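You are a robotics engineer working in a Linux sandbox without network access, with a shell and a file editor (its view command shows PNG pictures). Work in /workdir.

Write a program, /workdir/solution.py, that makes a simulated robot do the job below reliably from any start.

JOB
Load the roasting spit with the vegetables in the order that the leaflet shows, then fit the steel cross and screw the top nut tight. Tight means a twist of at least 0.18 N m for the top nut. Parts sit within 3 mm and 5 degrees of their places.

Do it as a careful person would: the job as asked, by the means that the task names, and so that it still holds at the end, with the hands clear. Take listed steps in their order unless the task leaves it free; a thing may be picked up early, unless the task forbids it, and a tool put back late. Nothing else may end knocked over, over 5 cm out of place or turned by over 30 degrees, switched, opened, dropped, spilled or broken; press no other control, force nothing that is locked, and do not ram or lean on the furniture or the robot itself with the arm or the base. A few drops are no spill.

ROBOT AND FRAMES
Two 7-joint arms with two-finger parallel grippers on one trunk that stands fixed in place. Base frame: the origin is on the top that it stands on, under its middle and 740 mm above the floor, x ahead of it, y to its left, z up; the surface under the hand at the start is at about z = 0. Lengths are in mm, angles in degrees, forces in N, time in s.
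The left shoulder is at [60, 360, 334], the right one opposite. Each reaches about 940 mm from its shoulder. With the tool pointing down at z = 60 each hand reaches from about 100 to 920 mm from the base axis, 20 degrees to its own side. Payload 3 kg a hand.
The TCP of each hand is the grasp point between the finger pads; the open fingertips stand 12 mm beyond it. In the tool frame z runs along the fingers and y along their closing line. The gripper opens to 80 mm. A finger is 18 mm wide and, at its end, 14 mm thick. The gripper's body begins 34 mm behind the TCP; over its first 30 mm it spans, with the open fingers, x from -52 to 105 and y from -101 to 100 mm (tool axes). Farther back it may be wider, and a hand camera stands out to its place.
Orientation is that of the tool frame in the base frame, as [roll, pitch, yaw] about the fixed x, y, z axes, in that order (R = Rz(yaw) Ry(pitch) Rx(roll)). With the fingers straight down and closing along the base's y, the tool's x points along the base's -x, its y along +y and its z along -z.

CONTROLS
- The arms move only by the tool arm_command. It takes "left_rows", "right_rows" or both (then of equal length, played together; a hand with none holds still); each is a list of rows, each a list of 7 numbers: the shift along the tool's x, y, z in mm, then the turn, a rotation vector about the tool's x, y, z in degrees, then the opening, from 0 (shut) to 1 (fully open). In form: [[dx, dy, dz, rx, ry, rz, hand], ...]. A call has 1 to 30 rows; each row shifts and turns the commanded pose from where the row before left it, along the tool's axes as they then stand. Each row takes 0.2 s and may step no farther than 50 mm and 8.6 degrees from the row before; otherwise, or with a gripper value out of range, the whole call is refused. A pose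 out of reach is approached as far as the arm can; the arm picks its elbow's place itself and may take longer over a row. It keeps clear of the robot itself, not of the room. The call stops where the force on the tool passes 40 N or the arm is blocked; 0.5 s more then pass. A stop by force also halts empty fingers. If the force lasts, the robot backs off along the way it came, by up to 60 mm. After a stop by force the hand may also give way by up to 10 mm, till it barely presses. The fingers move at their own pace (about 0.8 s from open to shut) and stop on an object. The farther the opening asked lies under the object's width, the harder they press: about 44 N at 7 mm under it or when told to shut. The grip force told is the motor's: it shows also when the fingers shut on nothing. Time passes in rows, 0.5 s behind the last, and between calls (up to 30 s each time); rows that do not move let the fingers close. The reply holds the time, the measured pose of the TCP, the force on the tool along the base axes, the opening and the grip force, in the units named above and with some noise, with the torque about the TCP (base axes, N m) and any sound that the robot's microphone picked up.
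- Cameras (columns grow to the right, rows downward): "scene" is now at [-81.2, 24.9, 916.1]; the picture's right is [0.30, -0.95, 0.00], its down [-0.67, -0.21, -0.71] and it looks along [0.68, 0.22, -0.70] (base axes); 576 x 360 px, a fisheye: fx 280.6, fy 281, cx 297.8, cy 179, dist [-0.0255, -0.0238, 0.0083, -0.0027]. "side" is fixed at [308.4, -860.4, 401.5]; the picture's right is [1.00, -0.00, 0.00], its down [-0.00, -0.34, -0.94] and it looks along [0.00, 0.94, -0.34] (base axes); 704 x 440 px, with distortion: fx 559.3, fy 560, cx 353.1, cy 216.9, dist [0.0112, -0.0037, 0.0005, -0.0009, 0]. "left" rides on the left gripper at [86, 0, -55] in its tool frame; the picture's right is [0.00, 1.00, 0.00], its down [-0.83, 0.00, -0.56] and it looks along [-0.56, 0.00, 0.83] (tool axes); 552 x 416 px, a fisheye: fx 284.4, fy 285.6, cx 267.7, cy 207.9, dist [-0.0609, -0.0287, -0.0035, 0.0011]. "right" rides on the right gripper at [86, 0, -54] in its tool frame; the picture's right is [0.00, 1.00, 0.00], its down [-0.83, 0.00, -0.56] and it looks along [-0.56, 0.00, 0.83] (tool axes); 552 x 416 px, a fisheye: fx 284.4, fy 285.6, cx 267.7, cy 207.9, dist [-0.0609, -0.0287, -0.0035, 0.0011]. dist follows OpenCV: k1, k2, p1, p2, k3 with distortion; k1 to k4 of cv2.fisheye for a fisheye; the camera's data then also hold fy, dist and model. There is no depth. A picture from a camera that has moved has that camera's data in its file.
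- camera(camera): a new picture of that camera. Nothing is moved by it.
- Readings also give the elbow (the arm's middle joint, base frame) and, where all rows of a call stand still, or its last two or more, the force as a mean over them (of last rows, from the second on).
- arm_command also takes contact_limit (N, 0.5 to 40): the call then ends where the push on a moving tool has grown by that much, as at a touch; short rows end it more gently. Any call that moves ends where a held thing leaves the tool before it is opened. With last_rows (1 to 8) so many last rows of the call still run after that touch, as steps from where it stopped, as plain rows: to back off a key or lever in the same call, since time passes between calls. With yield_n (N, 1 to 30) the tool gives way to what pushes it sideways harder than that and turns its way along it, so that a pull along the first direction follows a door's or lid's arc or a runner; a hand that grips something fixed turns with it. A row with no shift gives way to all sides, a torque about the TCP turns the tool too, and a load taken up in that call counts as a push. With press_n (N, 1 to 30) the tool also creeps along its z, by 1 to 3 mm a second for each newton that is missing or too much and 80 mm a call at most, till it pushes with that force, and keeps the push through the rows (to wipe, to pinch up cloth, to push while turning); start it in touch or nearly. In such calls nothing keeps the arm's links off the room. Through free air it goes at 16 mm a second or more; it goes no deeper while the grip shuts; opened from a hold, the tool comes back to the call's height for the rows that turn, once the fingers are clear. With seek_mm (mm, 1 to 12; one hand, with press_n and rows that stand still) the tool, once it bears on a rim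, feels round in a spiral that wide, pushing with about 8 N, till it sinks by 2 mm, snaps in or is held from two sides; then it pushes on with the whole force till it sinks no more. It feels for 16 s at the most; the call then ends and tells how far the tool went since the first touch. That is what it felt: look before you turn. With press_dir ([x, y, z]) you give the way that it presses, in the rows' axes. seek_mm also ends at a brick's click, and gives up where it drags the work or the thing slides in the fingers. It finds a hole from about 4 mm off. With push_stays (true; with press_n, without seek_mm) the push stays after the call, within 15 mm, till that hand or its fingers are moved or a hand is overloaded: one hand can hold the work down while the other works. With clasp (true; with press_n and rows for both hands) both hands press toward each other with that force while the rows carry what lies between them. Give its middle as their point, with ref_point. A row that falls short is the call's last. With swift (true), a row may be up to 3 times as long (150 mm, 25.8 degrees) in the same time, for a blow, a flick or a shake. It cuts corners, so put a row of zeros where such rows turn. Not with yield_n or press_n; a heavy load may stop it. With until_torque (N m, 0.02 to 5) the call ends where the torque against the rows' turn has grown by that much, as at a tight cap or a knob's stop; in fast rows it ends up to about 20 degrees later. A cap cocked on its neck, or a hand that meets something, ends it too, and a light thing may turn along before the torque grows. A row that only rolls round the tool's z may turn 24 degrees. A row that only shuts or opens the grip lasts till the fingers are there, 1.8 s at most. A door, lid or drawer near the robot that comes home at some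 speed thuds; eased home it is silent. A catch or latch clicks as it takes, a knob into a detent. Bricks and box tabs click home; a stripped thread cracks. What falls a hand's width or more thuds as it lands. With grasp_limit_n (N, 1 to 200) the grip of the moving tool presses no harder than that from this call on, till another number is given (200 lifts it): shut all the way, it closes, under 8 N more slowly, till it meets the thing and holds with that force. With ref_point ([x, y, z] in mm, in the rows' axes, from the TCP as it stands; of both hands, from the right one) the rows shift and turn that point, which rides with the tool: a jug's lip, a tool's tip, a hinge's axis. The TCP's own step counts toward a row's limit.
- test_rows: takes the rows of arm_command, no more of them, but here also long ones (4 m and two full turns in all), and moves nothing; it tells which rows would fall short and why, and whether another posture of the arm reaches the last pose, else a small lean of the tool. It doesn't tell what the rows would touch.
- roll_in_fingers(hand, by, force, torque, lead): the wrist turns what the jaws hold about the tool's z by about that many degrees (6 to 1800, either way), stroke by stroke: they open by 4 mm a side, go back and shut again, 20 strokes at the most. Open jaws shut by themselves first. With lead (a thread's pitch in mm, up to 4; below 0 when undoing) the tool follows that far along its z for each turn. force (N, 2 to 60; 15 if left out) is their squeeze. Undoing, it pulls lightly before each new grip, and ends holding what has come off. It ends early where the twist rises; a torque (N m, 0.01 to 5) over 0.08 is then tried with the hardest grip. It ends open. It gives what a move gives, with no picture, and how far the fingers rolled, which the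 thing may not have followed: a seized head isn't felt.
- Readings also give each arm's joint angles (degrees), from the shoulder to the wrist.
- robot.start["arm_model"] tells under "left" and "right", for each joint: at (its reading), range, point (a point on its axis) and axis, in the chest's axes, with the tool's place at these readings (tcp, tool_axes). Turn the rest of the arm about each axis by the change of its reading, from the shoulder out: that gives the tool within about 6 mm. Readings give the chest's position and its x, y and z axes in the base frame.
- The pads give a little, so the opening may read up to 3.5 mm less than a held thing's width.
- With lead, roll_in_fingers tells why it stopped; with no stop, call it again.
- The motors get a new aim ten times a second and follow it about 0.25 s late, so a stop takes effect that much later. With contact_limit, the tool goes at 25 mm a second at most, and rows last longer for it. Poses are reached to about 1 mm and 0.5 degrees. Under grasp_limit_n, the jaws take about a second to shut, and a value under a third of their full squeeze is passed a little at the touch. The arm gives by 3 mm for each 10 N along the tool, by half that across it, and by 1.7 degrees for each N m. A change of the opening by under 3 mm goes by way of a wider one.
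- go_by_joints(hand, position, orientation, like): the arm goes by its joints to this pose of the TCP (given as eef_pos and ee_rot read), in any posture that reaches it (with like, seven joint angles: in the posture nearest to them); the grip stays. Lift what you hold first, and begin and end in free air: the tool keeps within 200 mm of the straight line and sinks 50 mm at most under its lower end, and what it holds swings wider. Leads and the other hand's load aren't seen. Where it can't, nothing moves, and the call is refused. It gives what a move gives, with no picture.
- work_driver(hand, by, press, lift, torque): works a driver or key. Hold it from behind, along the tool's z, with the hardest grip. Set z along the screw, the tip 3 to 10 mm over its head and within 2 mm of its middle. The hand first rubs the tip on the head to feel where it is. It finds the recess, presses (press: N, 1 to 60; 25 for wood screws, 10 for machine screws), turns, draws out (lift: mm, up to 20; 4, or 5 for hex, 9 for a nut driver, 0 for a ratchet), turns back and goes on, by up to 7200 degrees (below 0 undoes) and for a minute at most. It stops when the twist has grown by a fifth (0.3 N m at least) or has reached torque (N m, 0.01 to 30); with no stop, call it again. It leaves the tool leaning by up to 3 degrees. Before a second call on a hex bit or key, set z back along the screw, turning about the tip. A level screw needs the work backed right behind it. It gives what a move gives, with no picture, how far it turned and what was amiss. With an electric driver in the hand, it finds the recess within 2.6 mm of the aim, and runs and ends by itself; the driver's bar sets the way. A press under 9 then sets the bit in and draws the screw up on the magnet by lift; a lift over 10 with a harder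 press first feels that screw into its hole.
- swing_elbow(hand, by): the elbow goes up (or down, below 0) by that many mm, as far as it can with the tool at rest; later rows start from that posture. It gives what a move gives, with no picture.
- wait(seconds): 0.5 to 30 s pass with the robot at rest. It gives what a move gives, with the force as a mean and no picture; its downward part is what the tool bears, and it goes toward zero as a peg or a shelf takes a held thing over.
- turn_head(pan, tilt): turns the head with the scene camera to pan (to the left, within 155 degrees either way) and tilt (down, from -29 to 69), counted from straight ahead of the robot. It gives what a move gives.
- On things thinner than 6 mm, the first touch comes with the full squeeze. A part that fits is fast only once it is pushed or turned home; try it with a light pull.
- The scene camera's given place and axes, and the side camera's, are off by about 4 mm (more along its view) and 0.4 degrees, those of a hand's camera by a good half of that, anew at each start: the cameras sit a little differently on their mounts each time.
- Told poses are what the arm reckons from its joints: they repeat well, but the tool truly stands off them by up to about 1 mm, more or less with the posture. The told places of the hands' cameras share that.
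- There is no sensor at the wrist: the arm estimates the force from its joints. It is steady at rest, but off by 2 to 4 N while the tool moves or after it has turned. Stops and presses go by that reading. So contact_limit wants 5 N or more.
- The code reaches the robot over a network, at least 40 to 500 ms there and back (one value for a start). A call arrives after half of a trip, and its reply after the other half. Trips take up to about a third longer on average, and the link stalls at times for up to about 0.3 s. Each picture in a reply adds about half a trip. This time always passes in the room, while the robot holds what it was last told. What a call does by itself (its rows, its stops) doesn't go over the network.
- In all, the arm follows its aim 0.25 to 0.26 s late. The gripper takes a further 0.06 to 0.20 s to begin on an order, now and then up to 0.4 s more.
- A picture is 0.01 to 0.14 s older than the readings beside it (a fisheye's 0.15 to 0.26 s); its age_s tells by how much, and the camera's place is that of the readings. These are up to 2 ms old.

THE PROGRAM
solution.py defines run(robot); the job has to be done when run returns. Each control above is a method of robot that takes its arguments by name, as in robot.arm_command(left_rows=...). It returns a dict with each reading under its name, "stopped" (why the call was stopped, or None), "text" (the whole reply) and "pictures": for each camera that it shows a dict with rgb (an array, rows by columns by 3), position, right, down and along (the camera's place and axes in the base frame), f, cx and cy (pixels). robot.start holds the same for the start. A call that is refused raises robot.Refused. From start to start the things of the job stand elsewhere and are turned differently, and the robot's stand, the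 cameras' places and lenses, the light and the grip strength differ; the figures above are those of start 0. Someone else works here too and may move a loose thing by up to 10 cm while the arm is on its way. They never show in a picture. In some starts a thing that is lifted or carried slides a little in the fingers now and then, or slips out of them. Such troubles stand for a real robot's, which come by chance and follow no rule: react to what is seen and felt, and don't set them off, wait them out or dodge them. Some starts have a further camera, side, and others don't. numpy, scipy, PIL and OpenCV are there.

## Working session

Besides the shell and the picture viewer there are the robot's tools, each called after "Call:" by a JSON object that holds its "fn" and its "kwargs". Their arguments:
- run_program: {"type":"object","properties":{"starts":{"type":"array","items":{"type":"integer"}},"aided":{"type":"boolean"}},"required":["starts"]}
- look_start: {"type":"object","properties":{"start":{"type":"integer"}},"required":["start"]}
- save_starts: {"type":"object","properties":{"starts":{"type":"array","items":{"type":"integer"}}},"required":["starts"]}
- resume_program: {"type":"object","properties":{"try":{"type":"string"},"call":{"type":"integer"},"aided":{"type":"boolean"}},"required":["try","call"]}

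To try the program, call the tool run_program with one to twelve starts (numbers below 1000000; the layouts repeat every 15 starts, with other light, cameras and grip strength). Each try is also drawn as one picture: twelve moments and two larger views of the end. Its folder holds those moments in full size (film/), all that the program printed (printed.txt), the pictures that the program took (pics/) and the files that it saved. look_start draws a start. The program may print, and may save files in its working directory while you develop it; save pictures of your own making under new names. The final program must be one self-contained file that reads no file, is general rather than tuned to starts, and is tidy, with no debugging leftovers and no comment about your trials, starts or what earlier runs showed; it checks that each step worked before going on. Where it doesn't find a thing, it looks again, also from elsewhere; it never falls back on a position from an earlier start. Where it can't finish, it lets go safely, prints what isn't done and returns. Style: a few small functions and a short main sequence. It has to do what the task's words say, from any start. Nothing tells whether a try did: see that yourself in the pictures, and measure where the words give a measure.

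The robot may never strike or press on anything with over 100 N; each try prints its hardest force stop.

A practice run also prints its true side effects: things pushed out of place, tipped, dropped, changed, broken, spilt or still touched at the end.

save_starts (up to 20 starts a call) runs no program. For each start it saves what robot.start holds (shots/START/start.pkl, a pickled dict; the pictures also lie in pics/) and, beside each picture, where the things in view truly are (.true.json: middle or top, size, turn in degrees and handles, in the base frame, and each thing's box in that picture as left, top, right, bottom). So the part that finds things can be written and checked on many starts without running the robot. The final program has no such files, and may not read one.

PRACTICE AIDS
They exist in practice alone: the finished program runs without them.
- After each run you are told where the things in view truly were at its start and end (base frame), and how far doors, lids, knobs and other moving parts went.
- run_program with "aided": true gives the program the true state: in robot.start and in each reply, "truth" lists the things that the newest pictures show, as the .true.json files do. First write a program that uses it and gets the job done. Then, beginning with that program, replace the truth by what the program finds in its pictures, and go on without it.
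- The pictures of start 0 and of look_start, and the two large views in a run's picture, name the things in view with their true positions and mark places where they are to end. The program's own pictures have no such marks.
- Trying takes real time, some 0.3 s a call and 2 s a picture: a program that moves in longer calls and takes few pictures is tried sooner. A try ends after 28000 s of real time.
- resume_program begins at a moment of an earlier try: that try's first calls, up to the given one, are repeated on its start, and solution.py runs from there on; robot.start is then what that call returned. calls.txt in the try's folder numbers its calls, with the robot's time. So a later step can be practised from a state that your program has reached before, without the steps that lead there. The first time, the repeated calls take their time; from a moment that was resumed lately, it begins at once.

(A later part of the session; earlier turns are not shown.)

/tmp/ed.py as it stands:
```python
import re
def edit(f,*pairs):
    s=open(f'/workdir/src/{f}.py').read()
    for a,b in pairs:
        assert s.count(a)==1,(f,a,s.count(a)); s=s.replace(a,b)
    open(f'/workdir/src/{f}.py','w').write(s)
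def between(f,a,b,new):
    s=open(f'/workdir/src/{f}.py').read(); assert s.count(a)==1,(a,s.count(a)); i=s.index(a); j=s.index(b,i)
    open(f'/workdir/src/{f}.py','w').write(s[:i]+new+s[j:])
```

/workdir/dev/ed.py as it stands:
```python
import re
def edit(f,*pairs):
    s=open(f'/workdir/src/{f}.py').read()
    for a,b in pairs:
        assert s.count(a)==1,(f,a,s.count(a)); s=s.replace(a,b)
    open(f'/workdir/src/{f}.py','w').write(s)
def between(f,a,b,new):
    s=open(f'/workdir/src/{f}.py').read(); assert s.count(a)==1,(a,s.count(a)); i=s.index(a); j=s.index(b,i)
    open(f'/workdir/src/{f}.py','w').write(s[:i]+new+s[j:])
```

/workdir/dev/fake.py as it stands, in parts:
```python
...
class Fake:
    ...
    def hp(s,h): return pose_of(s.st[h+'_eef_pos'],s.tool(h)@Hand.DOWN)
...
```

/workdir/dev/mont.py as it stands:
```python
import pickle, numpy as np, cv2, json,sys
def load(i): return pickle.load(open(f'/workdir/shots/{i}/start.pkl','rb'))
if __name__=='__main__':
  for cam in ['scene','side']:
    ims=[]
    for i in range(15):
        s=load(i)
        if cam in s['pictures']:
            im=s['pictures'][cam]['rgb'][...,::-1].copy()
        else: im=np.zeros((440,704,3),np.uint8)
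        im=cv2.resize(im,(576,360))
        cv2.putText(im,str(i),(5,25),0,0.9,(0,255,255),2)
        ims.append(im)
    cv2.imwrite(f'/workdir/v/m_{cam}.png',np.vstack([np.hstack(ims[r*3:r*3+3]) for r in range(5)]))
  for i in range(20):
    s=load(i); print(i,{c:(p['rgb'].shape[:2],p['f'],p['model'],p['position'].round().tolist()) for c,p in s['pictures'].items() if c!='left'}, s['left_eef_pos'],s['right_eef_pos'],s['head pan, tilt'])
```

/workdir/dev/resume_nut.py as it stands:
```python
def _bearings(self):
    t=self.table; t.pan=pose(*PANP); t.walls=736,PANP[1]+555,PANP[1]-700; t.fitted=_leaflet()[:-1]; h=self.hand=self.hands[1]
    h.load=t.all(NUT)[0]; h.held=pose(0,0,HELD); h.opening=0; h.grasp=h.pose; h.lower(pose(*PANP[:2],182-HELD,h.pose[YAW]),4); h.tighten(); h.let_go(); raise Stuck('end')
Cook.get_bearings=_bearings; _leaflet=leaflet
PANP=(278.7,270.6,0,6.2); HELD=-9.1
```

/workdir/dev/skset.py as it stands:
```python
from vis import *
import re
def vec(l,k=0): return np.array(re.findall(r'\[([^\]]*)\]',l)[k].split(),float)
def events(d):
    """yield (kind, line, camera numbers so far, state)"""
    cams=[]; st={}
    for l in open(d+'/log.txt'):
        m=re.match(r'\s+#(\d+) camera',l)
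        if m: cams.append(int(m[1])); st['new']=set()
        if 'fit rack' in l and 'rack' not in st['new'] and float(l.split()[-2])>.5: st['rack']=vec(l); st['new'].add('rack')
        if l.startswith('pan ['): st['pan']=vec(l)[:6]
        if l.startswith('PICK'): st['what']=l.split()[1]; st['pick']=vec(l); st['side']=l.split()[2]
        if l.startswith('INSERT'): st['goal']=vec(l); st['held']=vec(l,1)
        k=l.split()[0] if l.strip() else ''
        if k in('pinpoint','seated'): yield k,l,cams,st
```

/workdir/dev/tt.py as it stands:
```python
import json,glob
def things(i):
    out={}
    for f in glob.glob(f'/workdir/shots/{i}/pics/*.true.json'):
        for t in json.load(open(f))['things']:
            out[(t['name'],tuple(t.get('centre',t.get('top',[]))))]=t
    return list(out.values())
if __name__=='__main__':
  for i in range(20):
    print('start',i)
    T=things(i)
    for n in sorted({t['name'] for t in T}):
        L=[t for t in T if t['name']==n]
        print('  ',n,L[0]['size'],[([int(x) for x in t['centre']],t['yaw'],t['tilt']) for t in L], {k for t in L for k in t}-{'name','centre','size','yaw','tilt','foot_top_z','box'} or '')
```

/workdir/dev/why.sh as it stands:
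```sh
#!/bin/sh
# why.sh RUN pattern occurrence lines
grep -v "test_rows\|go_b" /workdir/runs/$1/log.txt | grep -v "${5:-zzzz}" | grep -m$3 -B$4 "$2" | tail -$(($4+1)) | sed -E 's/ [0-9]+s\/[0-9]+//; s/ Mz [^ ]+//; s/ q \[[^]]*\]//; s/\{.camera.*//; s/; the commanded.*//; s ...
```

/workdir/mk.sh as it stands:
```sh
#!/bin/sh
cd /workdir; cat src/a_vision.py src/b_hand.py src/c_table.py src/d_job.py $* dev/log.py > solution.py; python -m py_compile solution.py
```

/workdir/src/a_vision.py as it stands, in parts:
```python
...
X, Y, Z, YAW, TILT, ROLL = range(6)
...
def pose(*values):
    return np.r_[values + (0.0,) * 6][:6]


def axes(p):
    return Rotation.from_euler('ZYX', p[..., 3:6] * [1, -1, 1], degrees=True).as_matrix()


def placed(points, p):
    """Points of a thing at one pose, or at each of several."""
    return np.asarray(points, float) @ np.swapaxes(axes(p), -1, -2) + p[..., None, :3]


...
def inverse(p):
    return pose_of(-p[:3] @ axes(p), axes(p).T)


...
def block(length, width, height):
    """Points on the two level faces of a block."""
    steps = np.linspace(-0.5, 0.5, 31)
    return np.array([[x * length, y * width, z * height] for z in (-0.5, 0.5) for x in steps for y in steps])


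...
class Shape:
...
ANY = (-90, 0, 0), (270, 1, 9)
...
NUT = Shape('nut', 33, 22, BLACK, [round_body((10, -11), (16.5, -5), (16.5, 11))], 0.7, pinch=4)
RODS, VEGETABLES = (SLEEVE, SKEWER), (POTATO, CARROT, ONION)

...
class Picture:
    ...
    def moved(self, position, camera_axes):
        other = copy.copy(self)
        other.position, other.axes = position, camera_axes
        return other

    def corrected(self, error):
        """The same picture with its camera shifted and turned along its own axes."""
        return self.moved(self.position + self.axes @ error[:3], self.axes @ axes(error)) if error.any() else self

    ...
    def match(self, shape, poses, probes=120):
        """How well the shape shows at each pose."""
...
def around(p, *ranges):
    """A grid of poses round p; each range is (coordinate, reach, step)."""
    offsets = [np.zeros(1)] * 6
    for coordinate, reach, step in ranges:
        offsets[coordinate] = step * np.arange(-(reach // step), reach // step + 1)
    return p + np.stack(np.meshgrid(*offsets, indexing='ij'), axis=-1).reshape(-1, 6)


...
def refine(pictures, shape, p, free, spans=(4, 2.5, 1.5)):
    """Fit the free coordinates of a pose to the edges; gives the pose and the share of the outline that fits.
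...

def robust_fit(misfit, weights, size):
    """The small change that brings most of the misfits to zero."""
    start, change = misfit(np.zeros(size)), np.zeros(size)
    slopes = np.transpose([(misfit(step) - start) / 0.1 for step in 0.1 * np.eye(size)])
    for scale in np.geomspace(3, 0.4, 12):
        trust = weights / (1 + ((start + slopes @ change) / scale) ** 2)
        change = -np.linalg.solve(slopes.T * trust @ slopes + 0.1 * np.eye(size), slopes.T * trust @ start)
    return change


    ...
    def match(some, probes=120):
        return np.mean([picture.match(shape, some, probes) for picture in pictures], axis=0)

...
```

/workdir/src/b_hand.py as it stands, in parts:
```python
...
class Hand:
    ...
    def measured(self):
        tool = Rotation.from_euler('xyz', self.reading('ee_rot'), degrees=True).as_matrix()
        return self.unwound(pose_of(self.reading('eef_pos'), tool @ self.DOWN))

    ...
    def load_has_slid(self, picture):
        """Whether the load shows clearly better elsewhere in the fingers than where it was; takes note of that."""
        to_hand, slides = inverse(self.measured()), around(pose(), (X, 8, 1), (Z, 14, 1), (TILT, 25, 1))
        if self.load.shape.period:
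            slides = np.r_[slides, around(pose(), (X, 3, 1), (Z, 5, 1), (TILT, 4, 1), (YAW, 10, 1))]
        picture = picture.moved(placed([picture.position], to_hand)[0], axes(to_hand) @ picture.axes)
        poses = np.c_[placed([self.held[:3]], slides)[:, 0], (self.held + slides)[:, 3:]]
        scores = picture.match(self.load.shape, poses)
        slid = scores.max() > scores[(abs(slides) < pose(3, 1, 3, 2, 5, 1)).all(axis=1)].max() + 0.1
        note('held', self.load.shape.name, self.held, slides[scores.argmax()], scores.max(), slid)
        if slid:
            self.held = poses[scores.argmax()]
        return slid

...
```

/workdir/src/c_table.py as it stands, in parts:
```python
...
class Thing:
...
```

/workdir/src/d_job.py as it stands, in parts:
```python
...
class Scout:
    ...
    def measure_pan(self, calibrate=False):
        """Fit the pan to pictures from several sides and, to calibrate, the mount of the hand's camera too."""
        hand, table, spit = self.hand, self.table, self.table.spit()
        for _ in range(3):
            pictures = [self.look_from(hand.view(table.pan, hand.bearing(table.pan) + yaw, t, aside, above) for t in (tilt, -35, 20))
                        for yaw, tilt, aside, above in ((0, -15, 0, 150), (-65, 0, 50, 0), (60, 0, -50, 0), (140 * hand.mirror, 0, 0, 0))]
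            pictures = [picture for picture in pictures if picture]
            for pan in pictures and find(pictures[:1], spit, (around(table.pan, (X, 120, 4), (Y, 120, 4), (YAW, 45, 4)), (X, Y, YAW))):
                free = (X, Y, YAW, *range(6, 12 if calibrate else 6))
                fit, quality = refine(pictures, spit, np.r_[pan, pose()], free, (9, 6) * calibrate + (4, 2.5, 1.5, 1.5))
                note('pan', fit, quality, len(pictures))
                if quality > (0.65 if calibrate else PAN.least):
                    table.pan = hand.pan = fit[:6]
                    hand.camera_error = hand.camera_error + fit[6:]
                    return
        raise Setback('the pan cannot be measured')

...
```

```bash
cd /workdir/dev && cat calset.py && cat fake.py && cat inject.py plan_rods.py plan_top.py
```

```text
from skset import *
def cal(d):
    """per hand: calibration pictures (uncorrected), fit, and later residuals of cross/nut/top layer in the hand frame"""
    r=Run(d); cams=[]; out={}; 
    for l in open(d+'/log.txt'):
        m=re.match(r"\s+#(\d+) camera \{'camera': '(left|right)",l)
        if m: cams.append(int(m[1])); side=m[2]
        if l.startswith('pan [') and side not in out and float(l.split()[-2])>.65: out[side]=dict(ns=cams[-int(l.split()[-1]):],fit=vec(l),seated=[],r=r,d=d[-2:])
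        if l.startswith('pan ['): pan=vec(l)[:6]
        if l.startswith('seated cross'): out[side]['seated'].append((cams[-1],pan))
    return out
def inhand(p):
    t=inverse(p.hand); return p.moved(placed([p.position],t)[0],axes(t)@p.axes)
import sys,os,time; sys.path.insert(0,'/workdir/dev'); os.makedirs('/tmp/fk/%d'%os.getpid(),exist_ok=True); os.chdir('/tmp/fk/%d'%os.getpid())
from mont import load as load_start
from tt import things
exec(compile(open('/workdir/solution.py').read(),'/workdir/solution.py','exec'))
EX={0:((424,-297,80),(250,-200,10),(233,-335)),1:((398,-317,83),(204,-228,33),(239,-348)),11:((425,-259,93),(202,-217,12),(292,-404)),13:((424,-297,76),(212,-208,-24),(320,-338)),14:((402,-306,93),(261,-260,9),(160,-260)),2:((419,-268,80),(167,-229,2),(264,-321)),3:((398,-254,99),(194,-211,-25),(221,-337)),4:((425,-176,89),(183,-227,25),(241,-338)),5:((434,-299,93),(293,-205,-1),(364,-325)),6:((411,-273,76),(141,-92,4),(205,-296)),7:((430,20,93),(249,47,-8),(252,-73)),8:((411,28,74),(225,71,-21),(196,-72)),9:((401,-86,86),(210,-35,26),(172,-145))}
COL=dict(pan=(30,40,70),board=(70,150,70),rack=(170,110,50),sleeve=(30,28,26),skewer=(130,130,130),potato=(190,150,60),carrot=(230,120,20),onion=(110,20,60),cross=(150,150,150),nut=(30,30,30))
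class Fake:
    class Refused(Exception): pass
    def __init__(s,i):
        s.start=load_start(i); T=things(i); s.st={k:v for k,v in s.start.items() if k.startswith(('left','right'))}; s.clock=0
        g=lambda n:[np.array(t['centre']) for t in T if n in t['name']]
        pan=[t for t in T if 'pan' in t['name']][0]; s.pan=pose(*pan['centre'][:2],0,pan['yaw']+90)
        on=np.array(sorted(g('onion'),key=lambda p:p[1])); d=(on[-1]-on[0]); yaw=np.degrees(np.arctan2(d[1],d[0])); back=np.r_[polar(74,yaw+90),0]
        s.T=[Thing(BOARD,pose(*(on.mean(0)+back)[:2],4,yaw))]
        for k,sh in enumerate((ONION,CARROT,POTATO)):
            for o in on:
                p=o+k*back; c=[x for x in g(sh.name) if apart(x,p)<30]; s.T.append(Thing(sh,pose(*(c[0] if c else p)[:2],8+sh.height/2)))
        r,c,n=EX.get(i,EX[0]); r=pose(r[0],r[1],17,r[2]+180)
        s.T+=[Thing(RACK,r),Thing(CROSS,pose(*c[:2],9.5,c[2])),Thing(NUT,pose(*n,10)),Thing(SLEEVE,joined(r,pose(82,0,84.5)))]+[Thing(SKEWER,joined(r,pose(x,0,64,0,1,1))) for x in(-85,-45,-5,35)]
        s.held={}; s.lifts=0; s.hook=lambda s,h:None
    def tool(s,h): return Rotation.from_euler('xyz',s.st[h+'_ee_rot'],degrees=True).as_matrix()
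    def hp(s,h): return pose_of(s.st[h+'_eef_pos'],s.tool(h)@Hand.DOWN)
    def rep(s,text='',stopped=None): return dict(s.st,text=text,stopped=stopped,clock=s.clock)
    def turn_head(s,**k): return s.rep()
    wait=go_by_joints=turn_head
    def test_rows(s,**k):
        assert all(len(v)<=30 for v in k.values()); return dict(text='')
    def roll_in_fingers(s,hand,**k):
        t,_=s.held.pop(hand); t.pose[Z]=176; s.st[hand+'_gripper_width']=41; return s.rep('stopped: the twist at the wrist rose to the torque asked for')
    def arm_command(s,**k):
        h='left' if 'left_rows' in k else 'right'; rows=np.array(k[h+'_rows']); assert len(rows)<=30
        for r in rows:
            assert np.linalg.norm(r[:3])<=50 and np.linalg.norm(r[3:6])<=8.6 and 0<=r[6]<=1
            R=s.tool(h); s.st[h+'_eef_pos']=(s.st[h+'_eef_pos']+R@r[:3]).round(2).tolist(); s.st[h+'_ee_rot']=(Rotation.from_matrix(R)*Rotation.from_rotvec(r[3:6],degrees=True)).as_euler('xyz',degrees=True).round(2).tolist(); s.clock+=.2
            p=s.hp(h)
            if r[6]==0 and h not in s.held and s.st[h+'_gripper_width']>0:
                for t in s.T:
                    l=joined(inverse(t.pose),p)
                    if t.shape not in(BOARD,RACK) and np.hypot(*l[:2])<12 and abs(l[Z])<t.shape.height/2+5: s.held[h]=(t,joined(inverse(p),t.pose)); s.lifts+=1
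            if h in s.held and r[6]>0:
                t=s.held.pop(h)[0]
                if apart(t.pose,s.pan)<90: t.pose[Z]=t.shape.height/2+(12 if t.shape in RACK_SLOTS else max([38.2]+[o.pose[Z]+o.shape.height/2 for o in s.T if o is not t and o.shape is not SKEWER and apart(o.pose,t.pose)<5]))
                elif abs(axes(t.pose)[2,2])>.9: t.pose=pose(*t.pose[:4])
            s.st[h+'_gripper_width']=s.held[h][0].shape.width-1 if h in s.held else r[6]*80
            if h in s.held:
                s.held[h][0].pose=joined(p,s.held[h][1])
                if s.hook(s,h): s.st[h+'_gripper_width']=0; return s.rep(stopped='the thing left the tool')
        s.clock+=.5; return s.rep()
    def camera(s,camera):
        d=dict(s.start['pictures'][camera])
        if camera=='scene': A=axes(pose(0,0,0,10,24))@np.array([[0,-1,0],[-1,0,0],[0,0,-1.]]); d['position']=np.array([-20,0,900.])
        else:
            A=s.tool(camera)@np.array([[0,1,0],[-.83,0,-.56],[-.56,0,.83]]).T; d['position']=placed([Hand.CAMERA],s.hp(camera))[0]
        d['right'],d['down'],d['along']=A.T; pic=Picture(d); im=np.full(d['rgb'].shape,215,np.uint8); polys=[]
        for t in s.T+[Thing(replace(PAN,pieces=PAN.pieces+[POST]),s.pan)]:
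            for j,pc in enumerate(pic.facing(t.shape,t.pose)[0]):
                w=placed(pc,t.pose); px=pic.project(w); c=np.array(COL[t.shape.name])*(1 if j==0 else 1.3 if j%2 else .6)
                if ((w-pic.position)@pic.axes[:,2]).min()<5: continue
                if t.shape.name=='pan' and j: c=(170,170,170)
                polys.append(((t.pose[Z]+t.shape.height/2 if t.shape in VEGETABLES else w[:,2].max())+j*.01,cv2.convexHull(np.int32(np.c_[px.real,px.imag]*16*3+16)),c))
        im=im.repeat(3,0).repeat(3,1)
        for _,p,c in sorted(polys,key=lambda x:x[0]): cv2.fillConvexPoly(im,p,[float(x) for x in c],8,4)
        d['rgb']=np.uint8(np.clip(cv2.resize(im,None,fx=1/3,fy=1/3,interpolation=cv2.INTER_AREA)+np.random.randn(*d['rgb'].shape)*3,0,255)); return dict(pictures={camera:d},text='')
def slipper(when):
    rng=np.random.default_rng(int(os.environ.get('SEED',0)))
    def hook(s,h):
        t=s.held[h][0]
        if s.lifts in when and t.pose[Z]>(130 if t.shape in RODS else 60):
            s.held.pop(h); p=pose(*(t.pose[:2]+(np.array([-110,0]) if t.shape in RODS else polar(25,rng.uniform(0,360)))),t.shape.width/2+(0 if t.shape in RODS else 8),rng.uniform(-30,30) if t.shape in RODS else rng.uniform(0,360),0,52 if t.shape is ONION and rng.random()<.5 else 90)
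            t.pose=p; _print('   drop',t.shape.name,p); return True
    return hook
if __name__=='__main__':
    for i in map(int,sys.argv[1:]):
        f=Fake(i); t=time.time(); _out.clear()
        if os.environ.get('SLIP'): f.hook=slipper(eval(os.environ['SLIP']+','))
        try: run(f)
        finally: os.rename('log.txt',f'../log{i}.txt')
        _print('layout',i,'clock %.0f'%f.clock,'lifts',f.lifts,'cpu %.0f'%(time.time()-t))


# ---- development: drops on purpose
_plan={}; _rng=[]; _rows=Hand.rows; _try_move=Hand.try_move
def _dropping_move(self,*way,**o):
    if not _rng:
        _rng.append(np.random.default_rng(SEED+int(self.robot.start['pictures']['scene']['rgb'].sum()))); r=_rng[0]
        for k in PLAN(r): _plan.setdefault(int(k),[]).append(r.choice(['lift','go','go']))
    k=len(self.table.fitted)
    if self.load and _plan.get(k) and (way[-1][Z]-self.pose[Z]>100 if _plan[k][-1]=='lift' else apart(way[-1],self.pose)>60):
        _plan[k].pop(); note('INJECT',k,self.pose)
        def rows(path):
            d=_rows(self,path); r=list(d.values())[0]
            for row in r[int(_rng[0].uniform(.1,.7)*(len(r)-1)):]: row[6]=(self.load.shape.width+8)/80
            del self.rows; return d
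        self.rows=rows
    return _try_move(self,*way,**o)
Hand.try_move=_dropping_move
SEED=1
_fit=Cook.fit
def _go_on(self,part):
    try: _fit(self,part)
    except Stuck as e:
        print('FAILED',e); self.table.fitted.append(part); self.table.loose.remove((self.table.missing(part.shape)+self.table.all(part.shape))[0])
Cook.fit=_go_on
PLAN=lambda r:[0,*r.choice([1,2,3,4],2,replace=False)][r.integers(2):]
_leaflet=leaflet
leaflet=lambda:_leaflet()[:5]
PLAN=lambda r:[1,1,1,2,2,2]
_leaflet=leaflet
leaflet=lambda:_leaflet()[:1]+_leaflet()[-2:]
```

```bash
cd /workdir/dev && cat > e40.py <<'EOF'
from ed import *
edit('a_vision',
("RODS, VEGETABLES = ", "PADS = Shape('pads', 0, 0, ANY, [placed(block(17, 9.8, 14.8), pose(1.2, y, -2.4)) for y in (45.3, -45.3)], 0.4)     # of an open hand\nRODS, VEGETABLES = "),
('''    def corrected(self, error):''','''    def within(self, frame):
        """The same picture with its camera's place given in another frame."""
        return self.moved(placed([self.position], inverse(frame))[0], axes(frame).T @ self.axes)

    def corrected(self, error):'''),
('''def robust_fit(''','''def calibrated(pictures, shape, p, hand):
    """The pose of a shape followed by the camera's error: the finger pads in the last picture tell its shift, the shape its turn."""
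    p = np.r_[p, pose()]
    for span in 12, 8, 5, 3, 2, 1.5, 1.5:
        p[6:] = refine([pictures[-1].within(hand)], PADS, np.r_[pose(), p[6:]], (6, 7, 8), [span])[0][6:]
        p = refine(pictures, shape, p, (X, Y, YAW, 9, 10, 11), [span])[0]
    return p


def robust_fit('''))
edit('b_hand',
("        to_hand, slides = inverse(self.measured()), around(","        slides = around("),
("        picture = picture.moved(placed([picture.position], to_hand)[0], axes(to_hand) @ picture.axes)\n",""),
("scores = picture.match(self.load.shape, poses)","scores = picture.within(self.measured()).match(self.load.shape, poses)"))
edit('d_job',
('''                free = (X, Y, YAW, *range(6, 12 if calibrate else 6))
                fit, quality = refine(pictures, spit, np.r_[pan, pose()], free, (9, 6) * calibrate + (4, 2.5, 1.5, 1.5))
''','''                fit = calibrated(pictures, spit, pan, hand.measured()) if calibrate else np.r_[pan, pose()]
                fit, quality = refine(pictures, spit, fit, (X, Y, YAW), (4, 2.5, 1.5, 1.5))
'''))
EOF
python e40.py; cd ..; ./mk.sh; export OMP_NUM_THREADS=1; timeout 560 python dev/fake.py 3 2>&1 | tail; grep -h '^pan \[' /tmp/fk/log3.txt
```

```text
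Stopped: no cross is to be found within reach. Not fitted: cross, nut
layout 3 clock 1068 lifts 18 cpu 209
pan [287.1 -13.    0.    9.1   0.    0.   -2.4   2.6   2.2   0.   -0.5   0.6] 0.8477480065614049 4
pan [286.9 -13.1   0.    8.6   0.    0.    4.3   2.   -0.3   0.    0.9   0.4] 0.7651427327254177 4
pan [288.  -12.3   0.    8.8   0.    0.    0.    0.    0.    0.    0.    0. ] 0.5925373829912262 4
pan [287.9 -12.2   0.    8.8   0.    0.    0.    0.    0.    0.    0.    0. ] 0.6008347479786381 4
pan [288.  -12.3   0.    8.8   0.    0.    0.    0.    0.    0.    0.    0. ] 0.5878760861926172 4
pan [288.  -12.2   0.    8.7   0.    0.    0.    0.    0.    0.    0.    0. ] 0.5983673137845514 4
pan [288.1 -12.4   0.    8.7   0.    0.    0.    0.    0.    0.    0.    0. ] 0.5839241603751184 4
pan [288.  -12.2   0.    8.7   0.    0.    0.    0.    0.    0.    0.    0. ] 0.5844976268806992 4
pan [287.1 -13.2   0.    8.3   0.    0.    0.    0.    0.    0.    0.    0. ] 0.7036683426913996 4
pan [288.1 -13.1   0.    9.    0.    0.    0.    0.    0.    0.    0.    0. ] 0.5169833427618992 4
pan [289.  -12.6   0.    8.3   0.    0.    0.    0.    0.    0.    0.    0. ] 0.4946212320570172 4
pan [288.8 -12.2   0.    8.2   0.    0.    0.    0.    0.    0.    0.    0. ] 0.47390480189231937 4
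pan [289.3 -12.6   0.    8.4   0.    0.    0.    0.    0.    0.    0.    0. ] 0.42765264493427774 4
pan [288.8 -11.2   0.    8.    0.    0.    0.    0.    0.    0.    0.    0. ] 0.4012115714409386 4
pan [288.9 -11.1   0.    8.    0.    0.    0.    0.    0.    0.    0.    0. ] 0.4040799859376593 4
pan [288.6 -10.3   0.    8.5   0.    0.    0.    0.    0.    0.    0.    0. ] 0.316839568809886 4
```

```bash
cd /workdir && ls runs | tail -8; for d in $(ls -d runs/0{19,20,21,22}* 2>/dev/null); do echo == $d; cut -c1-420 $d/log.txt | head -20; done
```

```text
018_start50
018_start52
018_start53
018_start54
018_start57
018_start58
018_start59
019_start53
== runs/019_start53
   #1 1174s/7 arm_ r {'contact_limit': 9} [278.3, 270.8, 200.1] [180.0, 0.1, -84.1] F [0.6, -1.2, -1.1] Mz 0.06 w 32.8 31.6 q [82, 29, -12, 98, 7, 53, -30] stops so far: 3 stopped in row 10 (right hand): the force on the tool changed by as much as was asked; the commanded pose now lies on the row's line, as far along as the tool got
   #2 1175s/12 arm_ r {'contact_limit': 9} [278.3, 271.1, 200.1] [179.9, 0.0, -84.0] F [1.2, -1.0, 1.2] Mz 0.0 w 32.8 31.4 q [81, 29, -12, 98, 7, 53, -30] stops so far: 3 stopped in row 4 (right hand): the force on the tool changed by as much as was asked; the commanded pose now lies on the row's line, as far along as the tool got
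   #3 1192s/100 arm_ r {'press_n': 8, 'press_dir': [-1.0842021724855044e-19, -0.001745328365898323, 0.9999984769132877], 'seek_mm': 4} [277.8, 270.5, 200.1] [179.8, 0.0, -83.9] F [1.7, 0.7, 8.0] Mz -0.2 w 32.8 32.2 q [80, 29, -10, 98, 6, 53, -29] the right tool went since the first touch: [-0.6, -0.8, 0.0] stops so far: 3
   #4 1194s/108 arm_ r {'contact_limit': 9} [277.9, 270.5, 200.1] [179.8, 0.3, -83.9] F [-0.2, 0.7, 1.3] Mz 0.15 w 32.8 31.8 q [79, 29, -10, 99, 6, 53, -29] stops so far: 3 stopped in row 4 (right hand): the force on the tool changed by as much as was asked; the commanded pose now lies on the row's line, as far along as the tool got
   #5 1211s/195 arm_ r {'press_n': 8, 'press_dir': [0.00523596383141958, -0.00349060356623772, 0.9999801999887296], 'seek_mm': 4} [277.9, 269.3, 199.9] [180.0, 0.0, -84.3] F [1.8, 0.8, 5.8] Mz 0.08 w 32.8 32.2 q [78, 28, -8, 99, 5, 53, -28] the right tool went since the first touch: [0.1, -1.0, 0.0] stops so far: 3
   #6 1212s/200 arm_ r {'contact_limit': 9} [276.7, 270.0, 200.1] [-180.0, -0.2, -84.2] F [-1.3, -0.9, 2.8] Mz 0.06 w 32.8 32.2 q [78, 29, -8, 99, 4, 53, -28] stops so far: 3 stopped in row 3 (right hand): the force on the tool changed by as much as was asked; the commanded pose now lies on the row's line, as far along as the tool got
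   #7 1229s/289 arm_ r {'press_n': 8, 'press_dir': [-0.003490651415223732, 1.220811646218678e-16, 0.9999939076577904], 'seek_mm': 4} [276.7, 268.0, 200.0] [-179.8, -0.1, -84.2] F [-0.5, 1.9, 7.1] Mz -0.01 w 32.8 31.6 q [76, 28, -6, 99, 3, 53, -27] the right tool went since the first touch: [-0.6, -1.0, 0.0] stops so far: 3
PRINT Stopped: it does not go home. Not fitted: nut
   #8 1230s/293 arm_ r  [275.5, 267.1, 220.1] [-179.8, -0.4, -84.1] F [-2.7, 1.8, 1.3] Mz 0.15 w 32.8 31.7 q [76, 26, -6, 99, 3, 55, -26] stops so far: 3
   #9 1232s/295 arm_ r  [278.2, 271.0, 280.1] [-179.9, 0.0, -84.1] F [-1.0, 0.2, 2.0] Mz -0.02 w 32.8 32.0 q [76, 23, -5, 94, 2, 62, -26] stops so far: 3
   #10 1237s/303 arm_ r {'contact_limit': 9} [278.2, 271.2, 218.8] [-179.9, 0.0, -84.1] F [-1.2, -0.4, -0.6] Mz 0.12 w 32.8 31.7 q [75, 27, -4, 98, 2, 55, -26] stops so far: 3
   #11 1238s/305 arm_ r  [278.2, 271.1, 218.9] [-179.9, 0.0, -84.1] F [-1.2, -0.5, -0.3] Mz 0.21 w 50.6 0.0 q [75, 27, -4, 98, 2, 55, -26] stops so far: 3
   #12 1239s/307 arm_ r  [278.2, 270.6, 279.2] [-179.9, 0.0, -84.1] F [0.8, -0.2, -0.7] Mz 0.09 w 50.6 0.2 q [74, 23, -4, 94, 2, 62, -26] stops so far: 3
   #13 1241s/309 arm_ r  [422.9, 124.1, 391.7] [180.0, 5.2, -108.1] F [-1.3, 0.8, -0.4] Mz -0.05 w 50.6 0.0 q [63, 5, -11, 104, 3, 66, -21] stops so far: 3
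   #14 1243s/311 arm_ r  [506.8, -41.7, 504.9] [-180.0, 10.1, -132.1] F [-0.9, 0.2, -2.2] Mz 0.05 w 50.6 0.1 q [60, -9, -23, 105, -2, 73, -11] stops so far: 3
   #15 1244s/312 go_b r {'hand': 'right', 'position': [506.8, -41.7, 504.9], 'orientation': [-180.0, 10.1, -132.1], 'like': [36.900000000000006, np.float64(-8.487350422997466), 0, 105.4, -1.6, 73.2, -10.7]} [506.7, -41.7, 505.1] [-180.0, 10.0, -132.1] F [-0.4, 0.7, -1.3] Mz 0.26 w 50.6 0.1 q [40, -8, -5, 105, 2, 73, -13] stops so far: 3
   #16 1246s/314 arm_ r  [533.0, -209.0, 617.5] [180.0, 15.1, -155.9] F [0.5, 0.0, -0.2] Mz 0.01 w 50.6 0.1 q [27, -17, -8, 99, -1, 83, -5] stops so far: 3
   #17 1248s/316 arm_ r  [510.3, -359.9, 729.9] [179.8, 20.0, 179.9] F [-0.5, -1.4, -0.9] Mz 0.1 w 50.6 0.0 q [18, -18, -13, 83, -6, 95, 4] stops so far: 3
   #18 1249s/317 go_b r {'hand': 'right', 'position': [510.3, -359.9, 729.9], 'orientation': [179.8, 20.0, 179.9], 'like': [5.699999999999989, np.float64(-18.054460095866826), 0, 83.2, -5.7, 94.8, 4.2]} [509.6, -359.6, 729.9] [179.8, 19.9, 179.9] F [-0.8, -1.5, 0.5] Mz 0.16 w 50.6 0.1 q [5, -18, -3, 83, -1, 95, 1] stops so far: 3
```

```bash
cd /workdir && python - <<'EOF'
s=open('dev/fake.py').read()
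s=s.replace("s.pan)]:\n","s.pan)]+([Thing(PADS,s.hp(camera))] if camera!='scene' and s.st[camera+'_gripper_width']>79 else []):\n").replace("COL=dict(","COL=dict(pads=(30,30,30),")
open('dev/fake.py','w').write(s)
EOF
sed -i 's/h.pose\[YAW\]),4)/h.pose[YAW]),7)/' dev/resume_nut.py; ./mk.sh; export OMP_NUM_THREADS=1; (timeout 560 python dev/fake.py 3 > /tmp/fk3.txt 2>&1 &) ; sleep 5; ./mk.sh dev/resume_nut.py
```

```text
(no output)
```

Call:
{"fn": "resume_program", "kwargs": {"try": "018_start53", "call": 840}}

```text
start 53: the program ran to its end; ended at 1249 s after 18 calls; force stops 0; side effects: none; picture: runs/020_start53/film.png
truly, at the start (base frame, mm): spit pan middle [278.0, 269.0, 88.0], turned -83.0 degrees; post sleeve middle [389.0, -52.0, 101.0], turned -106.0 degrees; skewer middle [437.0, 106.0, 81.0], turned -106.0 degrees; new potato middle [184.0, 478.0, 27.0], turned -89.0 degrees; carrot chunk middle [258.0, 476.0, 22.0], turned -89.0 degrees; red onion middle [333.0, 474.0, 25.0], turned -89.0 degrees; skewer middle [426.0, 67.0, 81.0], turned -106.0 degrees; red onion middle [325.0, 550.0, 25.0], turned -9.0 degrees; carrot chunk middle [251.0, 552.0, 22.0], turned -9.0 degrees; new potato middle [177.0, 554.0, 27.0], turned -9.0 degrees; skewer middle [415.0, 29.0, 81.0], turned -106.0 degrees; new potato middle [182.0, 630.0, 27.0], turned 71.0 degrees; carrot chunk middle [256.0, 628.0, 22.0], turned 71.0 degrees; red onion middle [330.0, 626.0, 25.0], turned 71.0 degrees; skewer middle [404.0, -9.0, 81.0], turned -106.0 degrees; red onion middle [323.0, 702.0, 25.0], turned 151.0 degrees
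truly, at the end (base frame, mm): spit pan middle [278.0, 269.0, 88.0], turned -83.0 degrees; post sleeve middle [278.0, 269.0, 79.0], turned -69.0 degrees; skewer middle [323.0, 232.0, 87.0], turned -53.0 degrees; new potato middle [241.0, 224.0, 118.0], turned 145.0 degrees; carrot chunk middle [322.0, 233.0, 89.0], turned -144.0 degrees; red onion middle [324.0, 232.0, 120.0], turned -127.0 degrees; skewer middle [241.0, 224.0, 87.0], turned -99.0 degrees; red onion middle [233.0, 306.0, 120.0], turned -93.0 degrees; carrot chunk middle [242.0, 224.0, 85.0], turned 175.0 degrees; new potato middle [315.0, 315.0, 118.0], turned -18.0 degrees; new potato middle [324.0, 233.0, 56.0], turned -17.0 degrees; carrot chunk middle [232.0, 306.0, 89.0], turned 65.0 degrees; red onion middle [241.0, 224.0, 54.0], turned -44.0 degrees; red onion middle [314.0, 313.0, 54.0], turned -121.0 degrees; carrot chunk middle [313.0, 314.0, 85.0], turned 11.0 degrees; new potato middle [232.0, 306.0, 56.0], turned 83.0 degrees
Stopped: it does not go home. Not fitted: nut
```

```bash
cd /workdir && cut -c1-420 runs/020_start53/log.txt | head -8; cat /tmp/fk3.txt; grep -n -i 'nut' runs/018_start53/log.txt | cut -c1-200 | tail -40; sh dev/why.sh 018_start53 'INSERT nut' 1 40 | cut -c1-330
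```

```text
   #1 1174s/6 arm_ r {'contact_limit': 9} [278.4, 270.5, 200.1] [-180.0, 0.1, -84.1] F [0.6, -1.4, -1.1] Mz 0.06 w 32.8 31.8 q [82, 29, -12, 99, 7, 53, -30] stops so far: 3 stopped in row 10 (right hand): the force on the tool changed by as much as was asked; the commanded pose now lies on the row's line, as far along as the tool got
   #2 1175s/11 arm_ r {'contact_limit': 9} [278.4, 270.5, 200.1] [179.9, 0.2, -84.1] F [1.5, -0.7, 1.6] Mz 0.04 w 32.8 31.6 q [81, 29, -12, 99, 7, 53, -30] stops so far: 3 stopped in row 4 (right hand): the force on the tool changed by as much as was asked; the commanded pose now lies on the row's line, as far along as the tool got
   #3 1192s/87 arm_ r {'press_n': 8, 'press_dir': [0.0034906514152237317, -0.0017453177327606492, 0.9999923845803571], 'seek_mm': 7} [284.5, 269.2, 200.0] [179.9, 0.2, -84.1] F [0.3, 1.8, 9.0] Mz -0.2 w 32.8 31.9 q [79, 29, -10, 98, 6, 53, -30] the right tool went since the first touch: [6.1, -1.6, -0.1] stops so far: 3
   #4 1194s/93 arm_ r {'contact_limit': 9} [285.5, 268.7, 199.9] [179.9, 0.3, -84.1] F [1.5, 2.0, 2.5] Mz 0.1 w 32.8 31.6 q [79, 29, -10, 99, 6, 53, -30] stops so far: 3 stopped in row 3 (right hand): the force on the tool changed by as much as was asked; the commanded pose now lies on the row's line, as far along as the tool got
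   #5 1211s/178 arm_ r {'press_n': 8, 'press_dir': [0.00523596383141958, -0.0017453044413689232, 0.9999847691815924], 'seek_mm': 7} [291.3, 266.8, 199.8] [179.9, 0.2, -84.0] F [-0.5, 4.4, 7.8] Mz 0.05 w 32.8 31.7 q [77, 29, -9, 98, 5, 53, -30] the right tool went since the first touch: [6.0, -1.1, -0.1] stops so far: 3
   #6 1212s/184 arm_ r {'contact_limit': 9} [292.0, 265.8, 199.9] [179.9, -0.1, -84.0] F [-0.9, -1.2, 2.0] Mz 0.02 w 32.8 31.6 q [77, 29, -8, 98, 5, 53, -29] stops so far: 3 stopped in row 3 (right hand): the force on the tool changed by as much as was asked; the commanded pose now lies on the row's line, as far along as the tool got
   #7 1229s/270 arm_ r {'press_n': 8, 'press_dir': [-0.0017453283658983088, -0.0017453257076118804, 0.9999969538288951], 'seek_mm': 7} [298.2, 263.5, 200.1] [-180.0, -0.2, -84.0] F [-1.0, 3.2, 9.4] Mz -0.02 w 32.8 32.7 q [75, 29, -7, 98, 4, 53, -29] the right tool went since the first touch: [5.9, -1.8, -0.1] stops so far: 3
PRINT Stopped: it does not go home. Not fitted: nut
Done: the spit is loaded and its nut is tight.
layout 3 clock 678 lifts 20 cpu 89
58:      fit nut 1 [332.5 623.3  19.    0.    0.    0. ] 0.57 False
59:      fit nut 1 [333.  463.4  19.    0.1   0.    0. ] 0.44 False
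60:      fit nut 1 [549.7 427.1  11.    0.2   0.    0. ] 0.5 False
61:      fit nut 1 [551.8 463.7  11.   -0.    0.    0. ] 0.45 True
99:      fit nut 1 [196.9 -73.8  11.    0.3   0.    0. ] 0.99 True
100:      fit nut 1 [445.9 -98.8  11.    0.3   0.    0. ] 0.39 True
101:      fit nut 1 [ 546.6 -186.    11.    -0.     0.     0. ] 0.41 True
1128:PICK nut right [196.9 -73.8  11.    0.3   0.    0. ] [196.9 -73.8  20.   90.3   0.    0. ] [ 0.  0. -9.  0.  0.  0.]
1135:      fit nut 1 [197.  -73.7  11.    0.    0.    0. ] 0.99 True
1139:      fit nut 2 [197.  -75.6  10.8   0.    0.    0. ] 0.71 True
1147:INSERT nut right [279.  269.9 194.3  95.5  -0.    0. ] [-0.3  0.  -9.3  0.   0.   0. ]
1152:held nut [-0.3  0.  -9.3  0.   0.   0. ] [-2.  0.  2.  0.  0.  0.] 0.52002095453405 False
1170:INSERT nut right [278.8 270.4 194.3  95.8  -0.    0. ] [-0.3  0.  -9.3  0.   0.   0. ]
1174:held nut [-0.3  0.  -9.3  0.   0.   0. ] [0. 0. 0. 0. 2. 0.] 0.5350127531515331 False
1193:INSERT nut right [278.6 270.6 194.3  96.2  -0.    0. ] [-0.3  0.  -9.3  0.   0.   0. ]
1197:held nut [-0.3  0.  -9.3  0.   0.   0. ] [-2.  0.  2.  0. -2.  0.] 0.5480193022588776 False
1206:PRINT Stopped: the nut does not get tight. Not fitted: nut
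 #765 arm_ r [254.3,146.9,299.8] [180.0,10.3,-79.1] F [1.2,-0.4,-2.1] w 27.7 31.8 stops so far: 2
 #766 arm_ r [331.2,285.7,225.1] [179.9,0.0,-49.2] F [0.9,1.5,-4.2] w 27.7 32.0 stops so far: 2
 #767 camera 
 #769 arm_ r [297.7,280.8,225.3] [180.0,0.1,30.6] F [0.4,1.4,-3.5] w 27.7 32.5 stops so far: 2
 #771 camera 
 fit pan 1 [279.1 269.3 0. 5.5 0. 0. ] 0.71 True
pan [279. 269.6 0. 5.5 0. 0. 0. 0. 0. 0. 0. 0. ] 0.413357199291585 3
INSERT cross right [278.9 270.2 166.1 95.6 -0.1 0. ] [-0.6 0. -9.1 -0.1 0.1 0. ]
 #773 arm_ r [279.1,270.4,225.0] [179.9,-0.1,-84.4] F [1.5,0.3,-4.0] w 27.7 32.3 stops so far: 2
 #774 arm_ r [279.3,270.3,218.1] [179.9,-0.1,-84.3] F [1.0,1.3,-1.3] w 27.7 31.6 stops so far: 2
 #775 camera 
held cross [-0.6 0. -9.1 -0.1 0.1 0. ] [-3. 0. -3. 2. 2. 0.] 0.2672021605544189 True
 #776 arm_ r [278.9,270.0,224.9] [179.9,-0.1,-84.3] F [1.4,0.8,-3.9] w 27.7 32.2 stops so far: 2
INSERT cross right [278.7 273.3 169. 93.6 -2.1 -0.1] [ -3.3 -0. -12.1 1.9 2.1 0. ]
 #778 arm_ r [278.8,272.7,225.0] [-179.9,-2.1,-86.7] F [0.9,-0.3,-3.8] w 27.7 31.8 stops so far: 2
 #779 arm_ r [278.6,273.3,220.8] [-179.9,-2.1,-86.7] F [2.4,1.8,-4.7] w 27.7 31.5 stops so far: 2
 #780 camera 
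held cross [ -3.3 -0. -12.1 1.9 2.1 0. ] [-2. 0. 1. 0. -2. 0.] 0.29894748325867876 False
pan check [-0.7 -1. 0. 0. 0. 0. ] 0.4669143818403919
 #781 arm_ r {'contact_limit': 9} [278.3,272.8,168.7] [180.0,-2.1,-86.7] F [-2.9,0.1,-0.6] w 27.7 31.7 stops so far: 2
 #782 arm_ r [278.9,272.6,168.9] [180.0,-2.1,-86.7] F [-0.1,-1.7,1.7] w 45.8 0.1 stops so far: 2
 #783 arm_ r [278.5,274.3,228.5] [180.0,-2.1,-86.7] F [-0.3,-2.5,1.5] w 45.8 0.1 stops so far: 2
 #785 arm_ r [280.6,247.2,224.8] [-179.7,0.0,-86.7] F [-1.1,-0.2,0.5] w 45.8 0.0 stops so far: 2
 #786 camera 
seated cross [-0.2 -3.5 0. -0.5 0. 0. ] 0.5311007509683854 True
PICK nut right [196.9 -73.8 11. 0.3 0. 0. ] [196.9 -73.8 20. 90.3 0. 0. ] [ 0. 0. -9. 0. 0. 0.]
 #789 arm_ r [290.4,68.4,224.5] [-180.0,0.0,-78.1] F [-0.6,-0.1,1.0] w 50.6 0.0 stops so far: 2
 #791 arm_ r [279.3,-66.2,224.7] [-179.9,-0.1,-69.9] F [-0.5,-0.3,1.8] w 50.6 0.0 stops so far: 2
 #793 camera 
 fit nut 1 [197. -73.7 11. 0. 0. 0. ] 0.99 True
 #794 arm_ r [197.5,-73.3,224.2] [-180.0,0.0,-90.0] F [0.4,-0.6,2.2] w 50.6 0.1 stops so far: 2
 #795 arm_ r [196.7,-73.7,80.0] [-180.0,0.0,-90.0] F [0.9,-2.3,0.8] w 50.6 0.0 stops so far: 2
 #796 camera 
 fit nut 2 [197. -75.6 10.8 0. 0. 0. ] 0.71 True
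pinpoint [197. -75.6 10.8 0. 0. 0. ] False
 #797 arm_ r [196.9,-75.2,60.0] [-179.9,0.0,-90.0] F [0.4,0.4,2.0] w 50.6 0.1 stops so far: 2
 #798 arm_ r {'contact_limit': 9} [197.5,-75.3,20.0] [-180.0,0.0,-90.0] F [-0.7,-1.0,-1.7] w 50.6 0.1 stops so far: 2
 #799 arm_ r [197.5,-75.3,20.1] [-180.0,0.0,-90.0] F [-0.3,-1.6,-1.3] w 32.8 32.4 stops so far: 2
load [-0.3 0. -9.3 0. 0. 0. ]
 #800 arm_ r [197.5,-75.2,225.7] [-180.0,0.0,-90.0] F [-0.5,-0.3,-1.2] w 32.8 31.8 stops so far: 2
INSERT nut right [279. 269.9 194.3 95.5 -0. 0. ] [-0.3 0. -9.3 0. 0. 0. ]
```

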